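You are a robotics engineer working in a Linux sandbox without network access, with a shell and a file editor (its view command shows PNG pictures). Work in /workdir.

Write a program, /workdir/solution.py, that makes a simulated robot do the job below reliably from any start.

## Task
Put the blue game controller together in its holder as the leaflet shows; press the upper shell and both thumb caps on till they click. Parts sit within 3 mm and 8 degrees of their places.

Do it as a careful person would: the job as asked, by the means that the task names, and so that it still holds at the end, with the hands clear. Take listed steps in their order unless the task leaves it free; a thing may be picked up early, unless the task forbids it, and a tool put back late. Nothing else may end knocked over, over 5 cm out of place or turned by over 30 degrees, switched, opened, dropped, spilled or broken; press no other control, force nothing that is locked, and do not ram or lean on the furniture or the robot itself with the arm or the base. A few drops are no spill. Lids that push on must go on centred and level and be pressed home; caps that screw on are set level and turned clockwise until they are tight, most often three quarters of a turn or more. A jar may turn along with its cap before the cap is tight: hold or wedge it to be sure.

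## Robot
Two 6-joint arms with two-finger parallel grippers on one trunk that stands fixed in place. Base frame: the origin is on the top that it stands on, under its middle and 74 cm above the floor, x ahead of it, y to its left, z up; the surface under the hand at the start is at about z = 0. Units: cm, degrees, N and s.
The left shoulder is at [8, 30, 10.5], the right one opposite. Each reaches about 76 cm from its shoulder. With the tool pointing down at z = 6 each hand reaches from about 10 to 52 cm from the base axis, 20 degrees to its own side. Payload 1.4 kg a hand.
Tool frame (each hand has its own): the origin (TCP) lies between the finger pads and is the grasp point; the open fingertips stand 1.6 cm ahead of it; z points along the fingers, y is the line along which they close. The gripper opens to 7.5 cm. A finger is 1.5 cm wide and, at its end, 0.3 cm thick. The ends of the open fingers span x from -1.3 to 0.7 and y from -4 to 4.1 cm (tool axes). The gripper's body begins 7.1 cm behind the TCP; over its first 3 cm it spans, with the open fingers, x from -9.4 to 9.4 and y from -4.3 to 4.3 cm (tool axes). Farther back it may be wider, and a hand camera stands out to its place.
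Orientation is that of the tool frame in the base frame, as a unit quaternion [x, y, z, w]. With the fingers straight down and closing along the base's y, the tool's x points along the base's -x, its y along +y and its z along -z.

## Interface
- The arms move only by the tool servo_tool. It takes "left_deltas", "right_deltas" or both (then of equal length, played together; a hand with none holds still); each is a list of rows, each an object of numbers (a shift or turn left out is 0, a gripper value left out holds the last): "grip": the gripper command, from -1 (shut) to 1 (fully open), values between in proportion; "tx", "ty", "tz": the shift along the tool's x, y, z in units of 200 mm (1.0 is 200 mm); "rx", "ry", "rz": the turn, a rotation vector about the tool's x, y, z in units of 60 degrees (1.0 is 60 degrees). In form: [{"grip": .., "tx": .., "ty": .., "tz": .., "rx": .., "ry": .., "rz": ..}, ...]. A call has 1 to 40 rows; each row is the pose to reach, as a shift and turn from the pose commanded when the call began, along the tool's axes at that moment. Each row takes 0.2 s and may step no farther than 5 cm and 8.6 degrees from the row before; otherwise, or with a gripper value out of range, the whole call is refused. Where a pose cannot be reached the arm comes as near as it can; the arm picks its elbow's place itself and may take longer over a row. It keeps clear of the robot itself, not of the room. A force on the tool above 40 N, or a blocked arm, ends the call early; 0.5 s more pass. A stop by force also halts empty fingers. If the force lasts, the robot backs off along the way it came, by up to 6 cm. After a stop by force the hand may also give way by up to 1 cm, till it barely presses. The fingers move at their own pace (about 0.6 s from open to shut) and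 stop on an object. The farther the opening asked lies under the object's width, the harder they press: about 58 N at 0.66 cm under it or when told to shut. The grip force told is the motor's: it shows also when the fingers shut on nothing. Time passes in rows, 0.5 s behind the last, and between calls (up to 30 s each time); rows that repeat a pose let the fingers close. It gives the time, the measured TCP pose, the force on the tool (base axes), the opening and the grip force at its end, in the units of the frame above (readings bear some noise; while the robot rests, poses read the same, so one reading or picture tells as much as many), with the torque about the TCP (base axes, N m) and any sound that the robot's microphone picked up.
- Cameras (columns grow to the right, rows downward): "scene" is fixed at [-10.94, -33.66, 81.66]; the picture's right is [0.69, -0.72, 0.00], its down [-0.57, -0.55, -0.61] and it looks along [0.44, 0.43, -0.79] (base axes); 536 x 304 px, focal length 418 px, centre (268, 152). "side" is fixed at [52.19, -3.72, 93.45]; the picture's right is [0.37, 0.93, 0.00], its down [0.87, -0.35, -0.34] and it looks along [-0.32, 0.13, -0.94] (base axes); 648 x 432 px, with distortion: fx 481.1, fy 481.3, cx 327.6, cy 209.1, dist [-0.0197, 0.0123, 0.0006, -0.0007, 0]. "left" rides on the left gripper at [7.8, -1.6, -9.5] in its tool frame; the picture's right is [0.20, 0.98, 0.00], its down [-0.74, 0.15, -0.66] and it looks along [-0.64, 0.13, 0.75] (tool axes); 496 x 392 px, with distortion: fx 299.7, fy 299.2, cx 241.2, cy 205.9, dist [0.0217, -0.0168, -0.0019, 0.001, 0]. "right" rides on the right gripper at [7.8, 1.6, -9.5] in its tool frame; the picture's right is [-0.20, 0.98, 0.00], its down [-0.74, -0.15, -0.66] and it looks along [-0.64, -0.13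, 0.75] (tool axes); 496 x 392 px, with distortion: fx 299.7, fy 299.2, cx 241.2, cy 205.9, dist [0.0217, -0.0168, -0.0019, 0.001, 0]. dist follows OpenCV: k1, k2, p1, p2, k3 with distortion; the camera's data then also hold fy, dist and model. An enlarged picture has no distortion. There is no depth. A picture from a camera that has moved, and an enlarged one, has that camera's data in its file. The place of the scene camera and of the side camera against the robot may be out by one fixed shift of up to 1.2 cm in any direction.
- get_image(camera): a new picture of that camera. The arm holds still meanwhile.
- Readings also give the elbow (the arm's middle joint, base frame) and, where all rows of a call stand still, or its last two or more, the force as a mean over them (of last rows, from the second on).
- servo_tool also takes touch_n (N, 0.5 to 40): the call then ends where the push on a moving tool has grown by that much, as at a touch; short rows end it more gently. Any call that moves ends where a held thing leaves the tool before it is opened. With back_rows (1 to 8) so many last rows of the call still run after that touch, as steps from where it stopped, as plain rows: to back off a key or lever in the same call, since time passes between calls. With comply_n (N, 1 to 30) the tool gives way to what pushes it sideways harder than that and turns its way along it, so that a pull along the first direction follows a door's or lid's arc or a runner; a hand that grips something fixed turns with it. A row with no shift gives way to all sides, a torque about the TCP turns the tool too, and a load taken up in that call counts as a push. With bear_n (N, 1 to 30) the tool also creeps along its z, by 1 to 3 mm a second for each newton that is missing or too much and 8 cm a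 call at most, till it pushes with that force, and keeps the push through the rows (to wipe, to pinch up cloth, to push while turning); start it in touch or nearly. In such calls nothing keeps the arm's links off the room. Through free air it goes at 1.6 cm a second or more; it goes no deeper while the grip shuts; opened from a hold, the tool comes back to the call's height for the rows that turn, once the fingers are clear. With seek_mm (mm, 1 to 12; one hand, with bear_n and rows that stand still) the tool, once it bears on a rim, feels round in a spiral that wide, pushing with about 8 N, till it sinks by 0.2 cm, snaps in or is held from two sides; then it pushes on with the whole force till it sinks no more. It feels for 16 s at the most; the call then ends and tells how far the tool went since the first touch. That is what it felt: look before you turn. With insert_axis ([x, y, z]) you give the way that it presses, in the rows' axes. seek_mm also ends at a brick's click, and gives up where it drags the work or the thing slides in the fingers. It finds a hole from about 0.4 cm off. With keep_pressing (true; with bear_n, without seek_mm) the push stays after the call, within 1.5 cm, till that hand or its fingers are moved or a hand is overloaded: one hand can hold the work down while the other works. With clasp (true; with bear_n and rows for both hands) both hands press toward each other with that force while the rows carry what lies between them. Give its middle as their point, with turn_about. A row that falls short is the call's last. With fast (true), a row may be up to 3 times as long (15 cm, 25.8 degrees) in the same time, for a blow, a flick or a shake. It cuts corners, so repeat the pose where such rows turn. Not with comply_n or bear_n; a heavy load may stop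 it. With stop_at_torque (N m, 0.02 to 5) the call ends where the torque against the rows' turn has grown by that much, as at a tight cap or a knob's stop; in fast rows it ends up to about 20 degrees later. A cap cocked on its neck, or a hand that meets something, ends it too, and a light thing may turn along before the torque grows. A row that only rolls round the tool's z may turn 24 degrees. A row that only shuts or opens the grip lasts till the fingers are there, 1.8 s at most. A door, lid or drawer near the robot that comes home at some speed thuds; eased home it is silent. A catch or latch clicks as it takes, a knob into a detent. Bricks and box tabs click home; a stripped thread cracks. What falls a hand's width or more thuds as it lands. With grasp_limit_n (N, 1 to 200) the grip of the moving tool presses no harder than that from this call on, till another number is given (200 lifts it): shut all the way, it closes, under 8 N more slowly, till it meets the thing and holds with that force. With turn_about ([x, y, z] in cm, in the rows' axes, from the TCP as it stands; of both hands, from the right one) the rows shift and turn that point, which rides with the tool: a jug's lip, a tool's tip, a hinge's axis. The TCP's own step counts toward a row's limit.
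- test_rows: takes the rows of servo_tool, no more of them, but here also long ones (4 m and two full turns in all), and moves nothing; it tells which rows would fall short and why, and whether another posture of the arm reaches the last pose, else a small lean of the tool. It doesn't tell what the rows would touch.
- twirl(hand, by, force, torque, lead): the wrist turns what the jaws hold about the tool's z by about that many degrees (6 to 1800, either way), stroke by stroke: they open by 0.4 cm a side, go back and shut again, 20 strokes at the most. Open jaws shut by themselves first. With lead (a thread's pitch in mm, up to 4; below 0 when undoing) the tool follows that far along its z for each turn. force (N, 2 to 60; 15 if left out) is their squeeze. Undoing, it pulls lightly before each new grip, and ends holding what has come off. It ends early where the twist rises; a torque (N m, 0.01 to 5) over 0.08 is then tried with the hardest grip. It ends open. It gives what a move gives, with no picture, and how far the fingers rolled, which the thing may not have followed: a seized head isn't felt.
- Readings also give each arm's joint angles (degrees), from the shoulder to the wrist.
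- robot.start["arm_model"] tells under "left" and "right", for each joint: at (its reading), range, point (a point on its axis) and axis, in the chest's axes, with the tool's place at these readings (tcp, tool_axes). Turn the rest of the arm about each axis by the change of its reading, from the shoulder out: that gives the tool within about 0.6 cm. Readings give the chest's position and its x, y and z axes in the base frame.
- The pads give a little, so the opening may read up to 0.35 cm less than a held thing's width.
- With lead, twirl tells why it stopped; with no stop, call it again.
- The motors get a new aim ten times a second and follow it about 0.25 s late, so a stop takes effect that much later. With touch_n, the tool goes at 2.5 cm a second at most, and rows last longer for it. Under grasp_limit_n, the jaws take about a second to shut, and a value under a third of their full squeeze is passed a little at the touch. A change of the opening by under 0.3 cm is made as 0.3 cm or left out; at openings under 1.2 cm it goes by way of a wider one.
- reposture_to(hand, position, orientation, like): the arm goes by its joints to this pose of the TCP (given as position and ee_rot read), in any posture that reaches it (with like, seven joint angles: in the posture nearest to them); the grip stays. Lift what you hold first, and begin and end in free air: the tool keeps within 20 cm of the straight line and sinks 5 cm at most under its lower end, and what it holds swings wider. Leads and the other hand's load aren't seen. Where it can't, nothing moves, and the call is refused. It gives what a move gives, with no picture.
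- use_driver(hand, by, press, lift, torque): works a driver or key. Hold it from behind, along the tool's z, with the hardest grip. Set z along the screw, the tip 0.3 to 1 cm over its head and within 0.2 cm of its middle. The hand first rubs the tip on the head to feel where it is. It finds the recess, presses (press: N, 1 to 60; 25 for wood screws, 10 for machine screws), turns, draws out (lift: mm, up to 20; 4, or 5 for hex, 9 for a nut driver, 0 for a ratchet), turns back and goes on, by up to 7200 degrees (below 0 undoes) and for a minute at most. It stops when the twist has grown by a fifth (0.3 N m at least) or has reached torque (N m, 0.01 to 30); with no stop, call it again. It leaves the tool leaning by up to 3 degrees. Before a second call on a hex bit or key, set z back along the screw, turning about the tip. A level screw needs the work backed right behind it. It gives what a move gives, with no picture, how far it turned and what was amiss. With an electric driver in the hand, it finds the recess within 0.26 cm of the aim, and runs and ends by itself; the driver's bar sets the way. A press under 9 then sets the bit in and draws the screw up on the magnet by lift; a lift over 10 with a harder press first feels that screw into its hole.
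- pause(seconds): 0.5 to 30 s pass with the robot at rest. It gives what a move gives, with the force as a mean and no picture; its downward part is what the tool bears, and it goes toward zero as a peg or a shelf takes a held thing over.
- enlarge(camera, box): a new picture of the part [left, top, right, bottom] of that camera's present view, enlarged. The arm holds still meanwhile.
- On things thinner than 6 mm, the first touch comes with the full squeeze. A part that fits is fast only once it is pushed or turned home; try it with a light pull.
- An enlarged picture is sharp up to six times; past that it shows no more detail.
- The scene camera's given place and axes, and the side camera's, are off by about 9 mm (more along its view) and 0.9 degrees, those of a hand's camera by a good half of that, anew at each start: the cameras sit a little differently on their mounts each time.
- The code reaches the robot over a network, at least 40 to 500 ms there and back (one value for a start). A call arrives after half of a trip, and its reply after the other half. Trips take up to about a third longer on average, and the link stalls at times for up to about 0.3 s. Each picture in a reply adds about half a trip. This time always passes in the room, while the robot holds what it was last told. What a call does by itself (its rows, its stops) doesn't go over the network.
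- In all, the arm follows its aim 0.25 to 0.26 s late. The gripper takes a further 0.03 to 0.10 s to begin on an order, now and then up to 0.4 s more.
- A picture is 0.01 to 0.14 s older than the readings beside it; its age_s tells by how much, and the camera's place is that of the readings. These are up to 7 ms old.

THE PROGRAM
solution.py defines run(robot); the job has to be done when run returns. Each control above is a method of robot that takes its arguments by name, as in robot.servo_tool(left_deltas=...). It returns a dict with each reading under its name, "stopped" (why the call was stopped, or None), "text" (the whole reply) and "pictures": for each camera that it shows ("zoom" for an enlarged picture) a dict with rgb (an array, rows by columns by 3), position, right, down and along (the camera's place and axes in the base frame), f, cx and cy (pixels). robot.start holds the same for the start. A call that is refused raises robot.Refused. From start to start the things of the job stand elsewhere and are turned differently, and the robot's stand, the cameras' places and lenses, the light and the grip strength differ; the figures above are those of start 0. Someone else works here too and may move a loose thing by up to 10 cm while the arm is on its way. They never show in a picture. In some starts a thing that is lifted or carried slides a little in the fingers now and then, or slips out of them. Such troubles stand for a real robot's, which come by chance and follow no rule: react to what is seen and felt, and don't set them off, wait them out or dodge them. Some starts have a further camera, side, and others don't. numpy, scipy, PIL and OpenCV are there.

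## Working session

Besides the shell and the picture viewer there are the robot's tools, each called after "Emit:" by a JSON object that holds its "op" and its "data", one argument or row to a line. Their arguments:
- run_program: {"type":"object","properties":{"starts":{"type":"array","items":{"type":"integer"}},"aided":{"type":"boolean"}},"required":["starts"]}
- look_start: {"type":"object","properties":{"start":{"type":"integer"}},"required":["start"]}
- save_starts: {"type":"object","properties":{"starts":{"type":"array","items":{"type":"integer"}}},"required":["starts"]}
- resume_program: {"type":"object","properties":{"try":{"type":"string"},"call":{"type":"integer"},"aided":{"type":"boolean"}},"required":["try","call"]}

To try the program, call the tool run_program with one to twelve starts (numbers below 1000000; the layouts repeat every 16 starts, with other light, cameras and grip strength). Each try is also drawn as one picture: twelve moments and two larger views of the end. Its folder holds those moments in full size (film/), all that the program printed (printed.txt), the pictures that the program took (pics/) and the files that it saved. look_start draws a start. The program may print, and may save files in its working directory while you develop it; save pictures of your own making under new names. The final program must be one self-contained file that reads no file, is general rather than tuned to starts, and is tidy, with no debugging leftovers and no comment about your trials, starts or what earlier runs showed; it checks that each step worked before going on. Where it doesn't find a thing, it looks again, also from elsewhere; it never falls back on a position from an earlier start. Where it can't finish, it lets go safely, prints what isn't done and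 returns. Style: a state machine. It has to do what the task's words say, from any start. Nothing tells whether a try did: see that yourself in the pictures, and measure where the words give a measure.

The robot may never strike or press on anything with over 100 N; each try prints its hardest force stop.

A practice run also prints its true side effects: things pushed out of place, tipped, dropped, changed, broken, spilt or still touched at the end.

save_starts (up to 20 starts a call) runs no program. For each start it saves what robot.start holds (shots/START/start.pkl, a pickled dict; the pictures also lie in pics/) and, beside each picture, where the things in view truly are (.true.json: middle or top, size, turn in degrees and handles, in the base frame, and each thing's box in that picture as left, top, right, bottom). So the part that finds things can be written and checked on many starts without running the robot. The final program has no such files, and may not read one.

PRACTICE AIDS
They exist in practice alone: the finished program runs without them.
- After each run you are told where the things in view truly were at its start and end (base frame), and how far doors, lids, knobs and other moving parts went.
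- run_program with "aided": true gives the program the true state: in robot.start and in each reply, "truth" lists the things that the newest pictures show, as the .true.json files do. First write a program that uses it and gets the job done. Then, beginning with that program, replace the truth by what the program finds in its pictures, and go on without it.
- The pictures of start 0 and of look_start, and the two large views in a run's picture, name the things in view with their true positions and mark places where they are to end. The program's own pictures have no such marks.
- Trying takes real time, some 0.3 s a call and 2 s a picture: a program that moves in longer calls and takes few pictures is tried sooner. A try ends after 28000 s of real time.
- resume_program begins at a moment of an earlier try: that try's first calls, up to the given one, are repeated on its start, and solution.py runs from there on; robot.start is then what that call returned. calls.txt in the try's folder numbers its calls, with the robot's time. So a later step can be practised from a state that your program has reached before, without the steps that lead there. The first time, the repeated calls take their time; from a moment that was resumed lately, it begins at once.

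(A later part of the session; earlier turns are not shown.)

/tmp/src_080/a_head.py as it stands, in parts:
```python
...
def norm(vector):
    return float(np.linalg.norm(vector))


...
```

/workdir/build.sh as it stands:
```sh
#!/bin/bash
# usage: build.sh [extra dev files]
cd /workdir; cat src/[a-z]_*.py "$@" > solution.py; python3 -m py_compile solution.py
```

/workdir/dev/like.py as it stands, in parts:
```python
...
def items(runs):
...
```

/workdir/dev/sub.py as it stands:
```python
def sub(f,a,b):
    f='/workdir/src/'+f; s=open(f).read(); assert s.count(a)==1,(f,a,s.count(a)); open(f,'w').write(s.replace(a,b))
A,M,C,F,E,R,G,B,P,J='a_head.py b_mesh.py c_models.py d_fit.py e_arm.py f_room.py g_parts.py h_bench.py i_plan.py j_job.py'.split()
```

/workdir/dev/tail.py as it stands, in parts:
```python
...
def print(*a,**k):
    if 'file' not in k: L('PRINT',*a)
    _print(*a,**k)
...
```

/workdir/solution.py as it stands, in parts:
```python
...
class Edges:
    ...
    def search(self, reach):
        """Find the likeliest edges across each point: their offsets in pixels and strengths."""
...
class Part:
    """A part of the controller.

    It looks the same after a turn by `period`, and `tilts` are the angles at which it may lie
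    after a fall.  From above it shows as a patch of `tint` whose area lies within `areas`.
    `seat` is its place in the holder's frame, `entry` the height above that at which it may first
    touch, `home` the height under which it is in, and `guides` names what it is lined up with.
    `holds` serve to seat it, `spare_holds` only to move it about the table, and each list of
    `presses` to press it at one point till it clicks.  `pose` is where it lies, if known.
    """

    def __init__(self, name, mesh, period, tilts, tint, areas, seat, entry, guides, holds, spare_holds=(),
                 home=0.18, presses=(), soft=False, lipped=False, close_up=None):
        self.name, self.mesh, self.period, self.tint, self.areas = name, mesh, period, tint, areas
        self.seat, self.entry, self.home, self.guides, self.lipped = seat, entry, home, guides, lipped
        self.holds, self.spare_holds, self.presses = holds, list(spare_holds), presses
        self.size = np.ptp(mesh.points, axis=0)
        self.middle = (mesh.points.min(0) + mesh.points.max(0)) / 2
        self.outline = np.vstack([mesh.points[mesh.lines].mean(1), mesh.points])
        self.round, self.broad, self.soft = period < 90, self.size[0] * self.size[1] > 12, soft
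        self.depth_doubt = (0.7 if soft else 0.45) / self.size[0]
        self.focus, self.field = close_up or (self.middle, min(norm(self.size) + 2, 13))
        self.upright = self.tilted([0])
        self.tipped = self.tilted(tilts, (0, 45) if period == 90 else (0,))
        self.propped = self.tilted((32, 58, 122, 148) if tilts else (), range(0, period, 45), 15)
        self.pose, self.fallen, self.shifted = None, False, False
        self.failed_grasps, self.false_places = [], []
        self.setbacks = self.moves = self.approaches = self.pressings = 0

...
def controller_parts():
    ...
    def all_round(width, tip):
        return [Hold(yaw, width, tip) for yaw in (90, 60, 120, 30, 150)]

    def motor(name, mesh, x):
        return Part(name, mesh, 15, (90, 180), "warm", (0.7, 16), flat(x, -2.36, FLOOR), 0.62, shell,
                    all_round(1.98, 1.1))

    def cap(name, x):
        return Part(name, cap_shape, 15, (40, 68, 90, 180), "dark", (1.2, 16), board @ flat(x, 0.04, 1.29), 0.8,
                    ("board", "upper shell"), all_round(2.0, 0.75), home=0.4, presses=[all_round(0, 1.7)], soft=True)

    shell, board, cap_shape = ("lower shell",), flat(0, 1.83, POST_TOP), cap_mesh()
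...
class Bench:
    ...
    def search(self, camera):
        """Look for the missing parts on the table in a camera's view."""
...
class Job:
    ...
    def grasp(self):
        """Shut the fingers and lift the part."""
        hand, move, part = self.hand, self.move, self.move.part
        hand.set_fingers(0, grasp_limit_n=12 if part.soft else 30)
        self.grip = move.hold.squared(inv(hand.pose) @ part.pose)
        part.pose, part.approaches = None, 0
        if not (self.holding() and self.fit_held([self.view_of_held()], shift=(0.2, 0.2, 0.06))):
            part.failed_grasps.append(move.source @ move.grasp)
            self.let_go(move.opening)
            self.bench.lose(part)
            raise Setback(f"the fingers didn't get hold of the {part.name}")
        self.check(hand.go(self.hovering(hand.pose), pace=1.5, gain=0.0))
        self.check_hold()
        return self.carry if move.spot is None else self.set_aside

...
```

Emit:
{"op": "resume_program", "data": {
  "try": "078_start171",
  "call": 126
}}

```text
start 171: the program ran to its end; ended at 676 s after 538 calls; force stops 0; side effects: gp motor light is still touched; picture: runs/085_start171/film.png
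truly, at the start (base frame, cm): red rumble motor middle [13.5, 57.3, 1.2], turned -106.0 degrees; yellow rumble motor middle [38.7, 54.0, 1.2], turned 92.0 degrees; battery pack middle [21.2, 47.1, 0.6], turned -157.0 degrees; controller board middle [33.4, 65.6, 1.1], turned -143.0 degrees; cross key middle [27.4, 34.0, 0.9], turned 126.0 degrees; orange key row middle [17.7, 20.7, 0.9], turned 35.0 degrees; upper controller shell middle [36.4, 18.0, 1.0], turned 150.0 degrees; thumb cap middle [49.8, 46.8, 0.9], turned 6.0 degrees; thumb cap middle [17.9, 37.5, 0.9], turned -47.0 degrees; keypad case middle [36.2, -20.0, 1.0], turned -90.0 degrees; keypad battery middle [46.5, -43.5, 0.5], turned -90.0 degrees; keypad cover middle [27.0, -20.0, 0.6], turned -90.0 degrees; small board rest middle [40.3, 62.3, 0.7], turned -72.0 degrees; leaflet middle [63.6, -20.0, 13.3], turned -90.0 degrees; key switch middle [33.2, -5.5, 0.8], turned -90.0 degrees; keypad board middle [47.0, -5.0, 2.4], turned -90.0 degrees
truly, at the end (base frame, cm): red rumble motor middle [34.2, 48.0, 2.1], turned -152.0 degrees; yellow rumble motor middle [34.2, 36.2, 2.1], turned 8.0 degrees; battery pack middle [21.2, 47.1, 0.6], turned -157.0 degrees; controller board middle [33.4, 65.6, 1.1], turned -143.0 degrees; cross key middle [27.4, 34.0, 0.9], turned 126.0 degrees; orange key row middle [17.7, 20.7, 0.9], turned 35.0 degrees; upper controller shell middle [36.4, 18.0, 1.0], turned 150.0 degrees; thumb cap middle [49.8, 46.8, 0.9], turned 6.0 degrees; thumb cap middle [17.9, 37.5, 0.9], turned -47.0 degrees; lower controller shell middle [36.7, 42.1, 1.7], turned -90.0 degrees; keypad case middle [36.2, -20.0, 1.0], turned -90.0 degrees; thumb cap rest middle [49.0, 25.0,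 0.7], turned -90.0 degrees; keypad battery middle [46.5, -43.5, 0.5], turned -90.0 degrees; keypad cover middle [27.0, -20.0, 0.6], turned -90.0 degrees; leaflet middle [63.6, -20.0, 13.3], turned -90.0 degrees; small board rest middle [40.3, 62.3, 0.7], turned -72.0 degrees
```

```bash
cd /workdir && cp dev/final_081.py solution.py && python3 - <<'EOF'
import re,glob
f=sorted(glob.glob('/workdir/runs/0*_start171/log.txt'))[-1]; print(f); seq=[]
for l in open(f):
    m=re.search(r'miss \[([^\]]*)\] F \[([^\]]*)\] grip \[([^\]]*)\]',l)
    if m:
        a,F,g=([float(x) for x in m.group(k).split()] for k in (1,2,3)); seq.append('(%.2f,%.2f,%.2f|%.0f|%.1f)'%(a[0],a[1],a[2],F[2],g[3]))
    if 'ROUND' in l or 'PRINT' in l: print(l.split('] ',1)[1].strip()[:50],' '.join(seq[2:])[-170:]); seq=[]
EOF
```

```text
/workdir/runs/085_start171/log.txt
ROUND 0 force 50.3 open 1.86 (-0.02,-0.06,0.81|-1|0.9) (0.21,0.08,0.65|8|1.1) (0.09,0.06,0.33|6|1.3) (-0.02,0.02,0.03|4|1.6)
ROUND 1 force 50.1 open 1.86 (0.05,0.04,0.94|0|1.6) (0.04,0.06,0.02|4|1.8)
ROUND 2 force 50.2 open 1.86 (0.05,-0.02,0.90|0|1.3) (0.03,-0.02,0.02|4|1.2)
ROUND 3 force 50.4 open 1.86 (0.07,-0.14,0.87|-0|1.3) (0.05,-0.05,0.87|0|1.3) (-0.18,-0.08,0.57|7|1.1) (0.04,0.04,-0.00|6|1.2)
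ROUND 4 force 50.3 open 1.86 (-0.04,0.16,0.86|-1|1.2) (0.00,-0.01,0.86|1|1.2) (0.04,-0.04,-0.00|3|1.2)
ROUND 5 force 49.7 open 1.86 (0.02,0.05,0.80|0|1.4) (0.10,-0.02,-0.01|2|1.5)
ROUND 6 force 50.0 open 1.86 (-0.02,0.05,0.83|-0|1.3) (0.04,-0.05,0.03|7|1.2)
ROUND 7 force 28.8 open 1.89 (-0.05,-0.16,0.87|0|1.1) (0.04,-0.13,0.86|-0|1.1) (0.02,-0.02,0.86|-0|1.1) (0.07,-0.01,-0.02|2|0.9)
ROUND 8 force 28.9 open 1.89 (-0.04,-0.01,0.82|0|1.3) (-0.01,-0.01,0.01|4|1.7)
ROUND 9 force 28.6 open 1.89 (-0.00,-0.08,0.87|0|1.2) (0.05,-0.05,0.00|5|1.4)
ROUND 10 force 29.5 open 1.89 (-0.05,-0.15,0.77|-0|1.4) (0.07,-0.13,0.92|-1|1.3) (0.15,-0.03,0.84|0|1.3) (0.03,-0.05,0.04|3|1.4)
ROUND 11 force 29.1 open 1.89 (0.02,-0.02,0.86|-1|1.3) (0.00,0.01,0.02|3|1.3)
ROUND 12 force 29.0 open 1.89 (-0.04,0.07,0.83|-0|0.9) (-0.06,0.04,0.83|0|0.9) (0.07,-0.04,0.33|5|1.3) (0.10,0.01,0.02|4|1.8)
ROUND 13 force 29.1 open 1.89 (0.02,0.13,0.81|0|1.4) (0.03,-0.00,0.79|-1|1.3) (0.08,-0.02,0.33|6|1.4) (-0.00,-0.03,0.30|4|1.4) (0.09,-0.02,0.02|4|1.6)
ROUND 14 force 50.3 open 1.86 (0.01,-0.13,0.79|-0|1.5) (0.00,-0.08,0.79|-1|1.5) (-0.01,-0.03,0.85|-1|1.5) (0.09,0.05,0.02|3|1.7)
ROUND 15 force 49.6 open 1.86 (-0.05,-0.07,0.82|-1|1.2) (0.03,-0.06,0.91|-0|1.2) (0.05,0.07,0.29|6|1.0) (0.01,0.05,0.27|5|0.8) (-0.01,0.04,0.28|6|0.7) (-0.01,0.04,0.02|4|0.9)
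ROUND 16 force 50.1 open 1.86 (0.08,-0.13,0.83|-0|1.3) (0.03,-0.13,0.84|-1|1.3) (0.00,-0.05,0.85|-0|1.2) (0.09,0.06,0.30|4|1.3) (0.04,0.07,0.29|4|1.2) (0.10,0.06,0.29|6|1.5) (-0.02,0.01,-0.01|4|1.8)
ROUND 17 force 49.7 open 1.86 (0.05,0.02,0.92|1|1.3) (-0.09,0.09,0.58|9|1.0) (0.05,0.06,0.30|6|1.1) (-0.01,0.04,0.00|5|1.5)
```

```bash
cd /workdir && python3 - <<'EOF'
import re,glob,numpy as np,collections
R=collections.defaultdict(list)
for f in sorted(glob.glob('/workdir/runs/0*_start*/log.txt')):
    run=f.split('/')[-2]
    if run[:3] not in ('048','052','056','063','078','080'): continue
    part=None; last=None
    for l in open(f):
        m=re.search(r'== (\w+) (.*) \(t',l)
        if m: part=m.group(2) if m.group(1)=='insert' and 'motor' in m.group(2) else None; last=None
        m=re.search(r'miss \[([^\]]*)\] F \[([^\]]*)\] grip \[([^\]]*)\]',l)
        if m and part:
            a,F,g=(np.array(m.group(k).split(),float) for k in (1,2,3))
            if last is not None and 0.18<a[2]<0.68 and F[2]>2.5: R[run+' '+part[:3]].append(round(float(np.linalg.norm(g[3:5]-last[3:5])),1))
            last=g
v=np.concatenate(list(R.values())); print(len(v),np.quantile(v,[.5,.75,.9,.97]))
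print({k:x for k,x in R.items() if max(x)>1.0})
EOF
```

```text
86 [0.6  1.3  2.25 3.78]
{'048_start110 yel': [0.3, 9.0], '052_start113 yel': [0.5, 1.9, 1.3], '052_start114 yel': [1.7], '052_start115 red': [0.9, 0.6, 1.5], '052_start115 yel': [2.4, 2.0], '052_start125 yel': [0.3, 1.2], '052_start126 red': [4.0, 2.8, 0.3], '052_start126 yel': [0.7, 1.1, 0.2, 0.4], '056_start128 red': [1.4, 0.9, 3.6], '056_start128 yel': [0.5, 1.1, 1.6], '056_start130 yel': [1.3], '078_start166 red': [0.5, 1.2], '078_start171 yel': [2.6, 1.4, 4.5, 2.1], '078_start172 yel': [1.2, 0.4], '078_start173 red': [3.5, 3.1, 2.0], '078_start173 yel': [0.8, 1.6, 1.9, 2.1, 0.3, 0.3]}
```

```bash
cd /workdir && cat > /tmp/fix3.py <<'EOF'
exec(open('/workdir/dev/sub.py').read())
sub(J,'grasp_limit_n=12 if part.soft else 30)','grasp_limit_n=part.squeeze)')
sub(G,'home=0.18, presses=(), soft=False, lipped=False, close_up=None):','home=0.18, presses=(), squeeze=30, soft=False, lipped=False, close_up=None):')
sub(G,'self.holds, self.spare_holds, self.presses = holds, list(spare_holds), presses','self.holds, self.spare_holds, self.presses, self.squeeze = holds, list(spare_holds), presses, squeeze')
sub(G,'''                    all_round(1.98, 1.1))''','''                    all_round(1.98, 1.1), squeeze=50)''')
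sub(G,'''home=0.4, presses=[all_round(0, 1.7)], soft=True)''','''home=0.4, presses=[all_round(0, 1.7)],
                    squeeze=12, soft=True)''')
sub(G,'''    `presses` to press it at one point till it clicks.  `pose` is where it lies, if known.''','''    `presses` to press it at one point till it clicks.  It is gripped with the force `squeeze`.
    `pose` is where it lies, if known.''')
EOF
python3 /tmp/fix3.py && ./build.sh && awk 'length>120' solution.py | wc -l && rm -rf /tmp/src_086 && cp -r src /tmp/src_086 && ./build.sh dev/tail.py
```

```text
0
```

Emit:
{"op": "run_program", "data": {
  "starts": [188,189,190,191,192,193,194,195,196,197,198,199]
}}

```text
start 188: the program ran to its end; ended at 737 s after 662 calls; force stops 0; side effects: none; picture: runs/086_start188/film.png
truly, at the start (base frame, cm): red rumble motor middle [18.1, -6.0, 1.2], turned -178.0 degrees; yellow rumble motor middle [26.5, 13.9, 1.2], turned 137.0 degrees; battery pack middle [35.7, 36.7, 0.6], turned -159.0 degrees; controller board middle [20.3, 24.5, 1.1], turned -92.0 degrees; cross key middle [45.9, 5.8, 0.9], turned 115.0 degrees; orange key row middle [22.2, -12.5, 0.9], turned 6.0 degrees; upper controller shell middle [40.4, -9.4, 1.0], turned 88.0 degrees; thumb cap middle [27.0, -7.3, 0.9], turned -56.0 degrees; thumb cap middle [49.7, 11.4, 0.9], turned -116.0 degrees; small board rest middle [46.5, 31.0, 0.7], turned -90.0 degrees; keypad board middle [47.0, -35.0, 2.4], turned -90.0 degrees; key switch middle [33.2, -35.5, 0.8], turned -90.0 degrees; long board rest middle [47.0, -35.0, 0.7], turned -90.0 degrees; key switch middle [27.0, -35.5, 0.8], turned -90.0 degrees; lower controller shell middle [36.8, 12.0, 1.7], turned -90.0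 degrees; keypad case middle [36.2, -50.0, 1.0], turned -90.0 degrees
truly, at the end (base frame, cm): red rumble motor middle [34.2, 17.9, 2.1], turned 152.0 degrees; yellow rumble motor middle [34.2, 6.0, 2.1], turned 151.0 degrees; battery pack middle [38.4, 12.0, 1.5], turned -90.0 degrees; controller board middle [38.4, 12.0, 3.2], turned -91.0 degrees; cross key middle [37.6, 12.0, 3.2], turned 179.0 degrees; orange key row middle [39.9, 12.0, 3.2], turned 89.0 degrees; upper controller shell middle [36.7, 12.0, 2.8], turned -90.0 degrees; thumb cap middle [38.5, 17.0, 4.3], turned -116.0 degrees; thumb cap middle [38.4, 7.0, 4.3], turned 17.0 degrees; small board rest middle [46.5, 31.0, 0.7], turned -90.0 degrees; keypad board middle [47.0, -35.0, 2.4], turned -90.0 degrees; key switch middle [27.0, -35.5, 0.8], turned -90.0 degrees; lower controller shell middle [36.7, 12.0, 1.7], turned -90.0 degrees; keypad case middle [36.2, -50.0, 1.0], turned -90.0 degrees; keypad cover middle [27.0, -50.0, 0.6], turned -90.0 degrees; thumb cap rest middle [49.0, -5.0, 0.7], turned -90.0 degrees
the controller is assembled

start 189: the program ran to its end; ended at 658 s after 493 calls; force stops 0; side effects: none; picture: runs/086_start189/film.png
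truly, at the start (base frame, cm): red rumble motor middle [28.4, 47.9, 1.2], turned 146.0 degrees; yellow rumble motor middle [16.1, 45.5, 1.2], turned 161.0 degrees; battery pack middle [16.8, 38.8, 0.6], turned -160.0 degrees; controller board middle [33.9, 35.9, 1.1], turned -171.0 degrees; cross key middle [27.1, 14.1, 0.9], turned 20.0 degrees; orange key row middle [24.8, 24.4, 0.9], turned 169.0 degrees; upper controller shell middle [30.1, -0.5, 1.0], turned -117.0 degrees; thumb cap middle [16.7, 17.0, 0.9], turned -53.0 degrees; thumb cap middle [26.2, 19.6, 0.9], turned -64.0 degrees; keypad board middle [47.0, -25.0, 2.4], turned -90.0 degrees; lower controller shell middle [36.8, 22.0, 1.7], turned -90.0 degrees; key switch middle [33.2, -25.5, 0.8], turned -90.0 degrees; long board rest middle [47.0, -25.0, 0.7], turned -90.0 degrees; keypad case middle [36.2, -40.0, 1.0], turned -90.0 degrees; key switch middle [32.8, -20.5, 0.8], turned -90.0 degrees; small board rest middle [46.5, 41.0, 0.7], turned -90.0 degrees
truly, at the end (base frame, cm): red rumble motor middle [34.2, 28.0, 2.1], turned 175.0 degrees; yellow rumble motor middle [34.3, 16.1, 2.1], turned 163.0 degrees; battery pack middle [38.5, 22.1, 1.5], turned 90.0 degrees; controller board middle [38.5, 22.0, 3.2], turned -90.0 degrees; cross key middle [37.6, 22.1, 3.2], turned 90.0 degrees; orange key row middle [39.9, 22.1, 3.2], turned 90.0 degrees; upper controller shell middle [36.7, 22.1, 2.8], turned -90.0 degrees; thumb cap middle [38.5, 27.0, 4.3], turned -24.0 degrees; thumb cap middle [38.4, 17.0, 4.3], turned -65.0 degrees; keypad board middle [47.0, -25.0, 2.4], turned -90.0 degrees; lower controller shell middle [36.7, 22.1, 1.7], turned -90.0 degrees; key switch middle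 [33.2, -25.5, 0.8], turned -90.0 degrees; long board rest middle [47.0, -25.0, 0.7], turned -90.0 degrees; keypad case middle [36.2, -40.0, 1.0], turned -90.0 degrees; key switch middle [32.8, -20.5, 0.8], turned -90.0 degrees; small board rest middle [46.5, 41.0, 0.7], turned -90.0 degrees
the controller is assembled

start 190: the program ran to its end; ended at 593 s after 607 calls; force stops 0; side effects: none; picture: runs/086_start190/film.png
truly, at the start (base frame, cm): red rumble motor middle [23.6, 7.5, 1.2], turned 67.0 degrees; yellow rumble motor middle [28.5, 33.9, 1.2], turned -85.0 degrees; battery pack middle [17.2, 17.7, 0.6], turned -85.0 degrees; controller board middle [37.7, 30.8, 1.1], turned -180.0 degrees; cross key middle [14.5, 1.6, 0.9], turned -145.0 degrees; orange key row middle [45.6, 7.5, 0.9], turned 1.0 degrees; upper controller shell middle [38.6, -7.8, 1.0], turned 89.0 degrees; thumb cap middle [29.3, -4.7, 0.9], turned 112.0 degrees; thumb cap middle [23.9, 0.6, 0.9], turned -120.0 degrees; keypad board middle [47.0, -30.0, 2.4], turned -90.0 degrees; small board rest middle [46.5, 36.0, 0.7], turned -90.0 degrees; key switch middle [33.2, -20.5, 0.8], turned -90.0 degrees; lower controller shell middle [36.8, 17.0, 1.7], turned -90.0 degrees; keypad case middle [36.2, -45.0, 1.0], turned -90.0 degrees; key switch middle [27.0, -20.5, 0.8], turned -90.0 degrees; leaflet middle [63.6, 17.0, 13.3], turned -90.0 degrees
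truly, at the end (base frame, cm): red rumble motor middle [34.4, 22.9, 2.1], turned 112.0 degrees; yellow rumble motor middle [34.3, 11.1, 2.1], turned -100.0 degrees; battery pack middle [38.6, 17.0, 1.5], turned -90.0 degrees; controller board middle [38.5, 17.0, 3.2], turned -91.0 degrees; cross key middle [37.7, 17.0, 3.2], turned -180.0 degrees; orange key row middle [39.9, 17.0, 3.2], turned -91.0 degrees; upper controller shell middle [36.8, 17.0, 2.8], turned -90.0 degrees; thumb cap middle [38.5, 12.0, 4.3], turned 67.0 degrees; thumb cap middle [38.6, 22.0, 4.3], turned -58.0 degrees; keypad board middle [47.0, -30.0, 2.4], turned -90.0 degrees; key switch middle [33.2, -30.5, 0.8], turned -90.0 degrees; long board rest middle [47.0, -30.0, 0.7], turned -90.0 degrees; small board rest middle [46.5, 36.0, 0.7], turned -90.0 degrees; key switch middle [33.2, -20.5, 0.8], turned -90.0 degrees; lower controller shell middle [36.8, 17.0, 1.7], turned -90.0 degrees; key switch middle [27.0, -20.5, 0.8], turned -90.0 degrees
the controller is assembled

start 191: the program ran to its end; ended at 670 s after 670 calls; force stops 0; side effects: none; picture: runs/086_start191/film.png
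truly, at the start (base frame, cm): red rumble motor middle [25.1, 12.7, 1.2], turned 132.0 degrees; yellow rumble motor middle [25.4, 1.3, 1.2], turned -96.0 degrees; battery pack middle [58.7, 39.5, 0.6], turned 100.0 degrees; controller board middle [37.7, 33.9, 1.1], turned 164.0 degrees; cross key middle [18.6, -11.1, 0.9], turned -39.0 degrees; orange key row middle [15.0, 2.5, 0.9], turned -106.0 degrees; upper controller shell middle [40.0, -10.1, 1.0], turned -90.0 degrees; thumb cap middle [20.3, 5.7, 0.9], turned -108.0 degrees; thumb cap middle [51.2, -12.6, 0.9], turned 27.0 degrees; small board rest middle [46.5, 31.0, 0.7], turned -90.0 degrees; key switch middle [32.8, -30.5, 0.8], turned -90.0 degrees; key switch middle [33.2, -25.5, 0.8], turned -90.0 degrees; keypad board middle [47.0, -35.0, 2.4], turned -90.0 degrees; key switch middle [33.2, -35.5, 0.8], turned -90.0 degrees; long board rest middle [47.0, -35.0, 0.7], turned -90.0 degrees; key switch middle [27.4, -30.5, 0.8], turned -90.0 degrees
truly, at the end (base frame, cm): red rumble motor middle [34.3, 18.0, 2.1], turned 148.0 degrees; yellow rumble motor middle [34.3, 6.1, 2.1], turned -69.0 degrees; battery pack middle [38.5, 12.1, 1.5], turned 90.0 degrees; controller board middle [38.5, 12.0, 3.2], turned -91.0 degrees; cross key middle [37.7, 12.0, 3.2], turned 89.0 degrees; orange key row middle [39.9, 12.0, 3.2], turned -91.0 degrees; upper controller shell middle [36.8, 12.1, 2.8], turned -90.0 degrees; thumb cap middle [38.5, 17.0, 4.3], turned -80.0 degrees; thumb cap middle [38.4, 7.0, 4.3], turned 130.0 degrees; small board rest middle [46.5, 31.0, 0.7], turned -90.0 degrees; keypad board middle [47.0, -35.0, 2.4], turned -90.0 degrees; key switch middle [32.8, -30.5, 0.8],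 turned -90.0 degrees; key switch middle [33.2, -25.5, 0.8], turned -90.0 degrees; long board rest middle [47.0, -35.0, 0.7], turned -90.0 degrees; key switch middle [33.2, -35.5, 0.8], turned -90.0 degrees; key switch middle [27.4, -30.5, 0.8], turned -90.0 degrees
the controller is assembled

start 192: the program ran to its end; ended at 836 s after 743 calls; force stops 0; side effects: none; picture: runs/086_start192/film.png
truly, at the start (base frame, cm): red rumble motor middle [34.8, 17.3, 1.2], turned -2.0 degrees; yellow rumble motor middle [11.7, 13.7, 1.2], turned -55.0 degrees; battery pack middle [35.9, 5.2, 0.6], turned -165.0 degrees; controller board middle [26.3, 35.8, 1.1], turned -5.0 degrees; cross key middle [44.2, -16.1, 0.9], turned -142.0 degrees; orange key row middle [17.3, 4.2, 0.9], turned 3.0 degrees; upper controller shell middle [23.8, -11.8, 1.0], turned -80.0 degrees; thumb cap middle [39.9, 20.4, 0.9], turned -136.0 degrees; thumb cap middle [30.4, 24.6, 0.9], turned -95.0 degrees; small board rest middle [36.5, 31.0, 0.7], turned -90.0 degrees; keypad board middle [37.0, -35.0, 2.4], turned -90.0 degrees; key switch middle [22.8, -30.5, 0.8], turned -90.0 degrees; key switch middle [23.2, -25.5, 0.8], turned -90.0 degrees; key switch middle [23.2, -35.5, 0.8], turned -90.0 degrees; leaflet middle [53.6, 12.0, 13.3], turned -90.0 degrees; lower controller shell middle [26.8, 12.0, 1.7], turned -90.0 degrees
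truly, at the end (base frame, cm): controller board middle [28.5, 12.1, 3.2], turned -91.0 degrees; cross key middle [27.7, 12.1, 3.2], turned 0.0 degrees; orange key row middle [29.9, 12.1, 3.2], turned -91.0 degrees; upper controller shell middle [26.7, 12.0, 2.8], turned -90.0 degrees; thumb cap middle [28.4, 7.1, 4.3], turned 119.0 degrees; thumb cap middle [28.5, 17.1, 4.3], turned -110.0 degrees; small board rest middle [36.5, 31.0, 0.7], turned -90.0 degrees; keypad board middle [37.0, -35.0, 2.4], turned -90.0 degrees; key switch middle [22.8, -30.5, 0.8], turned -90.0 degrees; key switch middle [23.2, -25.5, 0.8], turned -90.0 degrees; key switch middle [23.2, -35.5, 0.8], turned -90.0 degrees; leaflet middle [53.6, 12.0, 13.3], turned -90.0 degrees; lower controller shell middle [26.7, 12.0, 1.7], turned -90.0 degrees; leaflet middle [53.6, -50.0, 13.3], turned -90.0 degrees; key switch middle [17.4, -30.5, 0.8], turned -90.0 degrees; key switch middle [17.0, -25.5, 0.8], turned -90.0 degrees
right thumb cap: the right thumb cap has gone from under the hand
right thumb cap: the right thumb cap isn't where it was seen
right thumb cap: the right thumb cap isn't where it was seen
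the controller is assembled

start 193: the program ran to its end; ended at 559 s after 531 calls; force stops 0; side effects: none; picture: runs/086_start193/film.png
truly, at the start (base frame, cm): red rumble motor middle [28.3, 14.8, 1.2], turned -44.0 degrees; yellow rumble motor middle [32.1, 48.1, 1.2], turned 52.0 degrees; battery pack middle [23.5, 31.6, 0.6], turned -59.0 degrees; controller board middle [23.1, 46.5, 1.1], turned 66.0 degrees; cross key middle [39.4, 4.2, 0.9], turned -119.0 degrees; orange key row middle [27.8, -6.2, 0.9], turned 145.0 degrees; upper controller shell middle [19.5, 6.9, 1.0], turned -86.0 degrees; thumb cap middle [45.1, 13.2, 0.9], turned -7.0 degrees; thumb cap middle [48.4, 20.9, 0.9], turned -16.0 degrees; keypad board middle [47.0, -25.0, 2.4], turned -90.0 degrees; lower controller shell middle [36.8, 22.0, 1.7], turned -90.0 degrees; key switch middle [33.2, -25.5, 0.8], turned -90.0 degrees; long board rest middle [47.0, -25.0, 0.7], turned -90.0 degrees; keypad case middle [36.2, -40.0, 1.0], turned -90.0 degrees; key switch middle [32.8, -20.5, 0.8], turned -90.0 degrees; small board rest middle [46.5, 41.0, 0.7], turned -90.0 degrees
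truly, at the end (base frame, cm): red rumble motor middle [34.3, 27.9, 2.1], turned -13.0 degrees; yellow rumble motor middle [34.3, 16.1, 2.1], turned 51.0 degrees; controller board middle [38.5, 21.9, 3.2], turned -90.0 degrees; cross key middle [37.6, 21.9, 3.2], turned 0.0 degrees; orange key row middle [39.9, 21.9, 3.2], turned 90.0 degrees; upper controller shell middle [36.8, 22.0, 2.8], turned -90.0 degrees; thumb cap middle [38.5, 26.9, 4.3], turned 126.0 degrees; thumb cap middle [38.5, 16.9, 4.3], turned 73.0 degrees; keypad board middle [47.0, -25.0, 2.4], turned -90.0 degrees; lower controller shell middle [36.8, 22.0, 1.7], turned -90.0 degrees; key switch middle [33.2, -25.5, 0.8], turned -90.0 degrees; long board rest middle [47.0, -25.0, 0.7], turned -90.0 degrees; keypad case middle [36.2, -40.0, 1.0], turned -90.0 degrees; key switch middle [32.8, -20.5, 0.8], turned -90.0 degrees; small board rest middle [46.5, 41.0, 0.7], turned -90.0 degrees; key switch middle [27.0, -25.5, 0.8], turned -90.0 degrees
the controller is assembled

start 194: the program ran to its end; ended at 708 s after 572 calls; force stops 0; side effects: none; picture: runs/086_start194/film.png
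truly, at the start (base frame, cm): red rumble motor middle [23.5, 9.4, 1.2], turned -37.0 degrees; yellow rumble motor middle [25.0, 32.5, 1.2], turned -89.0 degrees; battery pack middle [19.9, 22.9, 0.6], turned -139.0 degrees; controller board middle [39.6, 34.1, 2.3], turned -41.0 degrees; cross key middle [9.8, 9.2, 0.9], turned -68.0 degrees; orange key row middle [19.5, -15.7, 0.9], turned 168.0 degrees; upper controller shell middle [31.6, -10.4, 1.0], turned -72.0 degrees; thumb cap middle [18.0, -8.5, 0.9], turned -147.0 degrees; thumb cap middle [20.3, 15.4, 0.9], turned -114.0 degrees; small board rest middle [39.8, 28.8, 0.7], turned -109.0 degrees; keypad board middle [42.0, -35.0, 2.4], turned -90.0 degrees; long board rest middle [42.0, -35.0, 0.7], turned -90.0 degrees; key switch middle [27.8, -30.5, 0.8], turned -90.0 degrees; key switch middle [28.2, -25.5, 0.8], turned -90.0 degrees; key switch middle [28.2, -35.5, 0.8], turned -90.0 degrees; key switch middle [22.4, -30.5, 0.8], turned -90.0 degrees
truly, at the end (base frame, cm): red rumble motor middle [29.2, 18.0, 2.1], turned -53.0 degrees; yellow rumble motor middle [29.2, 6.1, 2.1], turned -133.0 degrees; battery pack middle [33.4, 12.1, 1.5], turned 90.0 degrees; controller board middle [33.4, 12.1, 3.2], turned -90.0 degrees; cross key middle [32.6, 12.1, 3.2], turned 0.0 degrees; orange key row middle [34.9, 12.1, 3.2], turned -90.0 degrees; upper controller shell middle [31.7, 12.0, 2.8], turned -89.0 degrees; thumb cap middle [33.4, 17.1, 4.3], turned 168.0 degrees; thumb cap middle [33.4, 7.1, 4.3], turned -98.0 degrees; small board rest middle [39.8, 28.8, 0.7], turned -109.0 degrees; keypad board middle [42.0, -35.0, 2.4], turned -90.0 degrees; long board rest middle [42.0, -35.0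, 0.7], turned -90.0 degrees; key switch middle [27.8, -30.5, 0.8], turned -90.0 degrees; key switch middle [28.2, -25.5, 0.8], turned -90.0 degrees; key switch middle [28.2, -35.5, 0.8], turned -90.0 degrees; key switch middle [22.4, -30.5, 0.8], turned -90.0 degrees
the controller is assembled

start 195: the program ran to its end; ended at 508 s after 521 calls; force stops 0; side effects: none; picture: runs/086_start195/film.png
truly, at the start (base frame, cm): red rumble motor middle [44.0, 24.4, 1.2], turned -179.0 degrees; yellow rumble motor middle [19.0, 31.0, 1.2], turned -131.0 degrees; battery pack middle [22.8, 37.6, 0.6], turned 142.0 degrees; controller board middle [38.4, 38.6, 1.1], turned -171.0 degrees; cross key middle [32.4, 9.0, 0.9], turned -158.0 degrees; orange key row middle [28.2, 29.0, 0.9], turned 64.0 degrees; upper controller shell middle [36.0, -5.1, 1.0], turned 149.0 degrees; thumb cap middle [22.6, 13.1, 0.9], turned 42.0 degrees; thumb cap middle [22.4, 21.5, 0.9], turned -176.0 degrees; lower controller shell middle [36.8, 22.0, 1.7], turned -90.0 degrees; small board rest middle [45.5, 34.5, 0.7], turned -101.0 degrees; keypad board middle [47.0, -25.0, 2.4], turned -90.0 degrees; keypad case middle [36.2, -40.0, 1.0], turned -90.0 degrees; key switch middle [33.2, -15.5, 0.8], turned -90.0 degrees; key switch middle [27.0, -15.5, 0.8], turned -90.0 degrees; leaflet middle [62.3, 20.9, 13.3], turned -90.0 degrees
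truly, at the end (base frame, cm): red rumble motor middle [34.2, 28.0, 2.1], turned -120.0 degrees; yellow rumble motor middle [34.4, 16.1, 2.1], turned 156.0 degrees; battery pack middle [38.5, 22.1, 1.5], turned 90.0 degrees; controller board middle [38.5, 22.0, 3.2], turned -90.0 degrees; cross key middle [37.6, 22.0, 3.2], turned -91.0 degrees; orange key row middle [39.9, 22.0, 3.2], turned 90.0 degrees; upper controller shell middle [36.7, 22.1, 2.8], turned -90.0 degrees; thumb cap middle [38.4, 17.0, 4.3], turned 55.0 degrees; thumb cap middle [38.5, 27.0, 4.3], turned -166.0 degrees; lower controller shell middle [36.7, 22.1, 1.7], turned -90.0 degrees; small board rest middle [45.5, 34.5, 0.7], turned -101.0 degrees; keypad board middle [47.0, -25.0, 2.4], turned -90.0 degrees; keypad case middle [36.2, -40.0, 1.0], turned -90.0 degrees; key switch middle [33.2, -15.5, 0.8], turned -90.0 degrees; key switch middle [27.0, -15.5, 0.8], turned -90.0 degrees; leaflet middle [62.3, 20.9, 13.3], turned -90.0 degrees
the controller is assembled

start 196: the program ran to its end; ended at 835 s after 707 calls; force stops 0; side effects: none; picture: runs/086_start196/film.png
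truly, at the start (base frame, cm): red rumble motor middle [39.0, 39.5, 1.2], turned 83.0 degrees; yellow rumble motor middle [21.1, 39.5, 1.2], turned -130.0 degrees; battery pack middle [34.8, 30.7, 0.6], turned -79.0 degrees; controller board middle [36.0, 30.3, 2.2], turned 178.0 degrees; cross key middle [34.5, -3.1, 0.9], turned -56.0 degrees; orange key row middle [27.1, -5.9, 0.9], turned -124.0 degrees; upper controller shell middle [19.7, 13.4, 1.0], turned -172.0 degrees; thumb cap middle [48.1, 7.7, 0.9], turned -91.0 degrees; thumb cap middle [48.7, 20.3, 0.9], turned 156.0 degrees; small board rest middle [46.5, 31.0, 0.7], turned -90.0 degrees; key switch middle [32.8, -30.5, 0.8], turned -90.0 degrees; keypad board middle [47.0, -35.0, 2.4], turned -90.0 degrees; key switch middle [33.2, -35.5, 0.8], turned -90.0 degrees; long board rest middle [47.0, -35.0, 0.7], turned -90.0 degrees; key switch middle [27.4, -30.5, 0.8], turned -90.0 degrees; key switch middle [27.0, -35.5, 0.8], turned -90.0 degrees
truly, at the end (base frame, cm): red rumble motor middle [34.3, 17.8, 2.1], turned 71.0 degrees; controller board middle [38.5, 11.9, 3.2], turned -90.0 degrees; cross key middle [37.7, 12.0, 3.2], turned 90.0 degrees; orange key row middle [39.9, 12.0, 3.2], turned -90.0 degrees; upper controller shell middle [36.8, 12.0, 2.8], turned -89.0 degrees; thumb cap middle [38.5, 16.9, 4.3], turned -135.0 degrees; thumb cap middle [38.5, 6.9, 4.3], turned -84.0 degrees; small board rest middle [46.5, 31.0, 0.7], turned -90.0 degrees; key switch middle [32.8, -30.5, 0.8], turned -90.0 degrees; keypad board middle [47.0, -35.0, 2.4], turned -90.0 degrees; key switch middle [33.2, -25.5, 0.8], turned -90.0 degrees; key switch middle [33.2, -35.5, 0.8], turned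 -90.0 degrees; long board rest middle [47.0, -35.0, 0.7], turned -90.0 degrees; key switch middle [27.4, -30.5, 0.8], turned -90.0 degrees; key switch middle [27.0, -25.5, 0.8], turned -90.0 degrees; key switch middle [27.0, -35.5, 0.8], turned -90.0 degrees
the controller is assembled

start 197: the program ran to its end; ended at 790 s after 654 calls; force stops 0; side effects: none; picture: runs/086_start197/film.png
truly, at the start (base frame, cm): red rumble motor middle [12.6, -0.5, 1.2], turned 64.0 degrees; yellow rumble motor middle [25.0, 39.2, 1.2], turned -55.0 degrees; battery pack middle [23.4, 5.5, 0.6], turned 101.0 degrees; controller board middle [44.3, 36.4, 2.0], turned 112.0 degrees; cross key middle [24.7, 17.8, 0.9], turned 168.0 degrees; orange key row middle [59.8, -13.0, 0.9], turned -153.0 degrees; upper controller shell middle [32.6, -8.7, 1.0], turned -107.0 degrees; thumb cap middle [47.0, 5.5, 0.9], turned 83.0 degrees; thumb cap middle [15.6, 7.7, 0.9], turned 145.0 degrees; small board rest middle [44.7, 28.6, 0.7], turned -102.0 degrees; key switch middle [32.8, -30.5, 0.8], turned -90.0 degrees; keypad board middle [47.0, -35.0, 2.4], turned -90.0 degrees; key switch middle [33.2, -25.5, 0.8], turned -90.0 degrees; key switch middle [33.2, -35.5, 0.8], turned -90.0 degrees; key switch middle [27.4, -30.5, 0.8], turned -90.0 degrees; key switch middle [27.0, -25.5, 0.8], turned -90.0 degrees
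truly, at the end (base frame, cm): red rumble motor middle [34.4, 17.9, 2.1], turned 105.0 degrees; yellow rumble motor middle [34.3, 6.0, 2.1], turned -69.0 degrees; battery pack middle [38.5, 11.9, 1.5], turned 90.0 degrees; controller board middle [38.5, 11.9, 3.2], turned -90.0 degrees; cross key middle [37.7, 11.9, 3.2], turned -180.0 degrees; orange key row middle [39.9, 11.9, 3.2], turned -90.0 degrees; upper controller shell middle [36.8, 11.9, 2.8], turned -90.0 degrees; thumb cap middle [38.5, 16.9, 4.3], turned 39.0 degrees; thumb cap middle [38.5, 6.9, 4.3], turned -155.0 degrees; small board rest middle [44.7, 28.6, 0.7], turned -102.0 degrees; key switch middle [33.2, -25.5, 0.8], turned -90.0 degrees; key switch middle [32.8, -30.5, 0.8], turned -90.0 degrees; keypad board middle [47.0, -35.0, 2.4], turned -90.0 degrees; long board rest middle [47.0, -35.0, 0.7], turned -90.0 degrees; key switch middle [33.2, -35.5, 0.8], turned -90.0 degrees; key switch middle [27.4, -30.5, 0.8], turned -90.0 degrees
the controller is assembled

start 198: the program ran to its end; ended at 662 s after 621 calls; force stops 0; side effects: none; picture: runs/086_start198/film.png
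truly, at the start (base frame, cm): red rumble motor middle [42.4, -2.8, 1.2], turned 23.0 degrees; yellow rumble motor middle [18.1, 19.4, 1.2], turned 71.0 degrees; battery pack middle [36.7, 25.6, 0.6], turned 65.0 degrees; controller board middle [21.2, 9.1, 1.1], turned 73.0 degrees; cross key middle [13.9, 7.4, 0.9], turned 14.0 degrees; orange key row middle [29.2, -12.9, 0.9], turned 34.0 degrees; upper controller shell middle [40.5, -13.9, 1.0], turned -94.0 degrees; thumb cap middle [27.0, -2.1, 0.9], turned 95.0 degrees; thumb cap middle [49.0, 16.3, 0.9], turned -34.0 degrees; small board rest middle [46.5, 31.0, 0.7], turned -90.0 degrees; key switch middle [32.8, -30.5, 0.8], turned -90.0 degrees; key switch middle [33.2, -25.5, 0.8], turned -90.0 degrees; keypad board middle [47.0, -35.0, 2.4], turned -90.0 degrees; key switch middle [33.2, -35.5, 0.8], turned -90.0 degrees; long board rest middle [47.0, -35.0, 0.7], turned -90.0 degrees; key switch middle [27.4, -30.5, 0.8], turned -90.0 degrees
truly, at the end (base frame, cm): red rumble motor middle [34.4, 17.9, 2.1], turned 99.0 degrees; yellow rumble motor middle [34.3, 6.0, 2.1], turned 61.0 degrees; battery pack middle [38.6, 11.9, 1.5], turned 90.0 degrees; controller board middle [38.5, 11.9, 3.2], turned -90.0 degrees; cross key middle [37.7, 11.9, 3.2], turned 90.0 degrees; orange key row middle [40.0, 11.9, 3.2], turned 90.0 degrees; upper controller shell middle [36.8, 11.9, 2.8], turned -90.0 degrees; thumb cap middle [38.5, 16.9, 4.3], turned 125.0 degrees; thumb cap middle [38.5, 6.9, 4.3], turned 86.0 degrees; small board rest middle [46.5, 31.0, 0.7], turned -90.0 degrees; key switch middle [32.8, -30.5, 0.8], turned -90.0 degrees; key switch middle [33.2, -25.5, 0.8], turned -90.0 degrees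; keypad board middle [47.0, -35.0, 2.4], turned -90.0 degrees; key switch middle [33.2, -35.5, 0.8], turned -90.0 degrees; long board rest middle [47.0, -35.0, 0.7], turned -90.0 degrees; key switch middle [27.4, -30.5, 0.8], turned -90.0 degrees
the controller is assembled

start 199: the program ran to its end; ended at 796 s after 673 calls; force stops 0; side effects: none; picture: runs/086_start199/film.png
truly, at the start (base frame, cm): red rumble motor middle [16.6, 0.3, 1.2], turned 105.0 degrees; yellow rumble motor middle [45.6, 20.8, 1.2], turned 177.0 degrees; battery pack middle [30.4, 39.7, 0.6], turned -94.0 degrees; controller board middle [18.3, 30.5, 1.1], turned -88.0 degrees; cross key middle [13.1, 24.4, 0.9], turned -93.0 degrees; orange key row middle [28.1, 10.0, 0.9], turned -105.0 degrees; upper controller shell middle [35.4, -6.4, 1.0], turned -86.0 degrees; thumb cap middle [37.1, -23.3, 0.9], turned -83.0 degrees; thumb cap middle [23.3, -9.0, 0.9], turned 172.0 degrees; small board rest middle [46.5, 31.0, 0.7], turned -90.0 degrees; key switch middle [32.8, -30.5, 0.8], turned -90.0 degrees; keypad board middle [47.0, -35.0, 2.4], turned -90.0 degrees; key switch middle [33.2, -25.5, 0.8], turned -90.0 degrees; key switch middle [33.2, -35.5, 0.8], turned -90.0 degrees; long board rest middle [47.0, -35.0, 0.7], turned -90.0 degrees; key switch middle [27.4, -30.5, 0.8], turned -90.0 degrees
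truly, at the end (base frame, cm): red rumble motor middle [34.4, 18.0, 2.1], turned 150.0 degrees; yellow rumble motor middle [34.4, 6.1, 2.1], turned -139.0 degrees; battery pack middle [38.5, 12.0, 1.5], turned 90.0 degrees; controller board middle [38.5, 12.1, 3.2], turned -91.0 degrees; cross key middle [37.7, 12.1, 3.2], turned -1.0 degrees; orange key row middle [40.0, 12.0, 3.2], turned -91.0 degrees; upper controller shell middle [36.8, 12.1, 2.8], turned -90.0 degrees; thumb cap middle [38.5, 7.1, 4.3], turned 54.0 degrees; thumb cap middle [38.6, 17.1, 4.3], turned 126.0 degrees; small board rest middle [46.5, 31.0, 0.7], turned -90.0 degrees; key switch middle [32.8, -30.5, 0.8], turned -90.0 degrees; key switch middle [33.2, -25.5, 0.8], turned -90.0 degrees; keypad board middle [47.0, -35.0, 2.4], turned -90.0 degrees; key switch middle [33.2, -35.5, 0.8], turned -90.0 degrees; long board rest middle [47.0, -35.0, 0.7], turned -90.0 degrees; key switch middle [27.4, -30.5, 0.8], turned -90.0 degrees
the controller is assembled
```

```bash
cd /workdir && ./build.sh && grep -E "leant|STOP|out of reach" runs/086_start*/log.txt | cut -c1-200; echo; grep -c "heard: snap" runs/086_start*/log.txt | tr '\n' ' '; python3 /tmp/ins.py 086 | grep -v "^    " | cut -c1-150
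```

```text
runs/086_start188/log.txt:3 runs/086_start189/log.txt:3 runs/086_start190/log.txt:3 runs/086_start191/log.txt:3 runs/086_start192/log.txt:3 runs/086_start193/log.txt:3 runs/086_start194/log.txt:3 runs/086_start195/log.txt:3 runs/086_start196/log.txt:3 runs/086_start197/log.txt:3 runs/086_start198/log.txt:3 runs/086_start199/log.txt:3 red motor        n 12 failed 0 caught {0: 6, 1: 4, 2: 2} hover dz max 0.21 min -0.27 Fz>8: []
yellow motor     n 12 failed 0 caught {0: 9, 2: 1, 3: 2} hover dz max 0.12 min -0.22 Fz>8: []
battery          n 12 failed 0 caught {0: 12} hover dz max 0.06 min -0.25 Fz>8: []
board            n 12 failed 0 caught {0: 11, 1: 1} hover dz max 0.11 min -0.33 Fz>8: []
key row          n 12 failed 0 caught {0: 6, 1: 3, 2: 2, 3: 1} hover dz max 0.19 min -0.30 Fz>8: []
cross key        n 12 failed 0 caught {0: 9, 1: 2, 3: 1} hover dz max 0.24 min -0.40 Fz>8: []
upper shell      n 12 failed 0 caught {0: 7, 1: 4, 2: 1} hover dz max 0.24 min -0.32 Fz>8: []
left thumb cap   n 12 failed 0 caught {0: 6, 1: 3, 2: 1, 3: 1, 6: 1} hover dz max 0.14 min -0.18 Fz>8: []
right thumb cap  n 12 failed 0 caught {0: 4, 1: 6, 2: 1, 3: 1} hover dz max 0.21 min -0.49 Fz>8: []
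```

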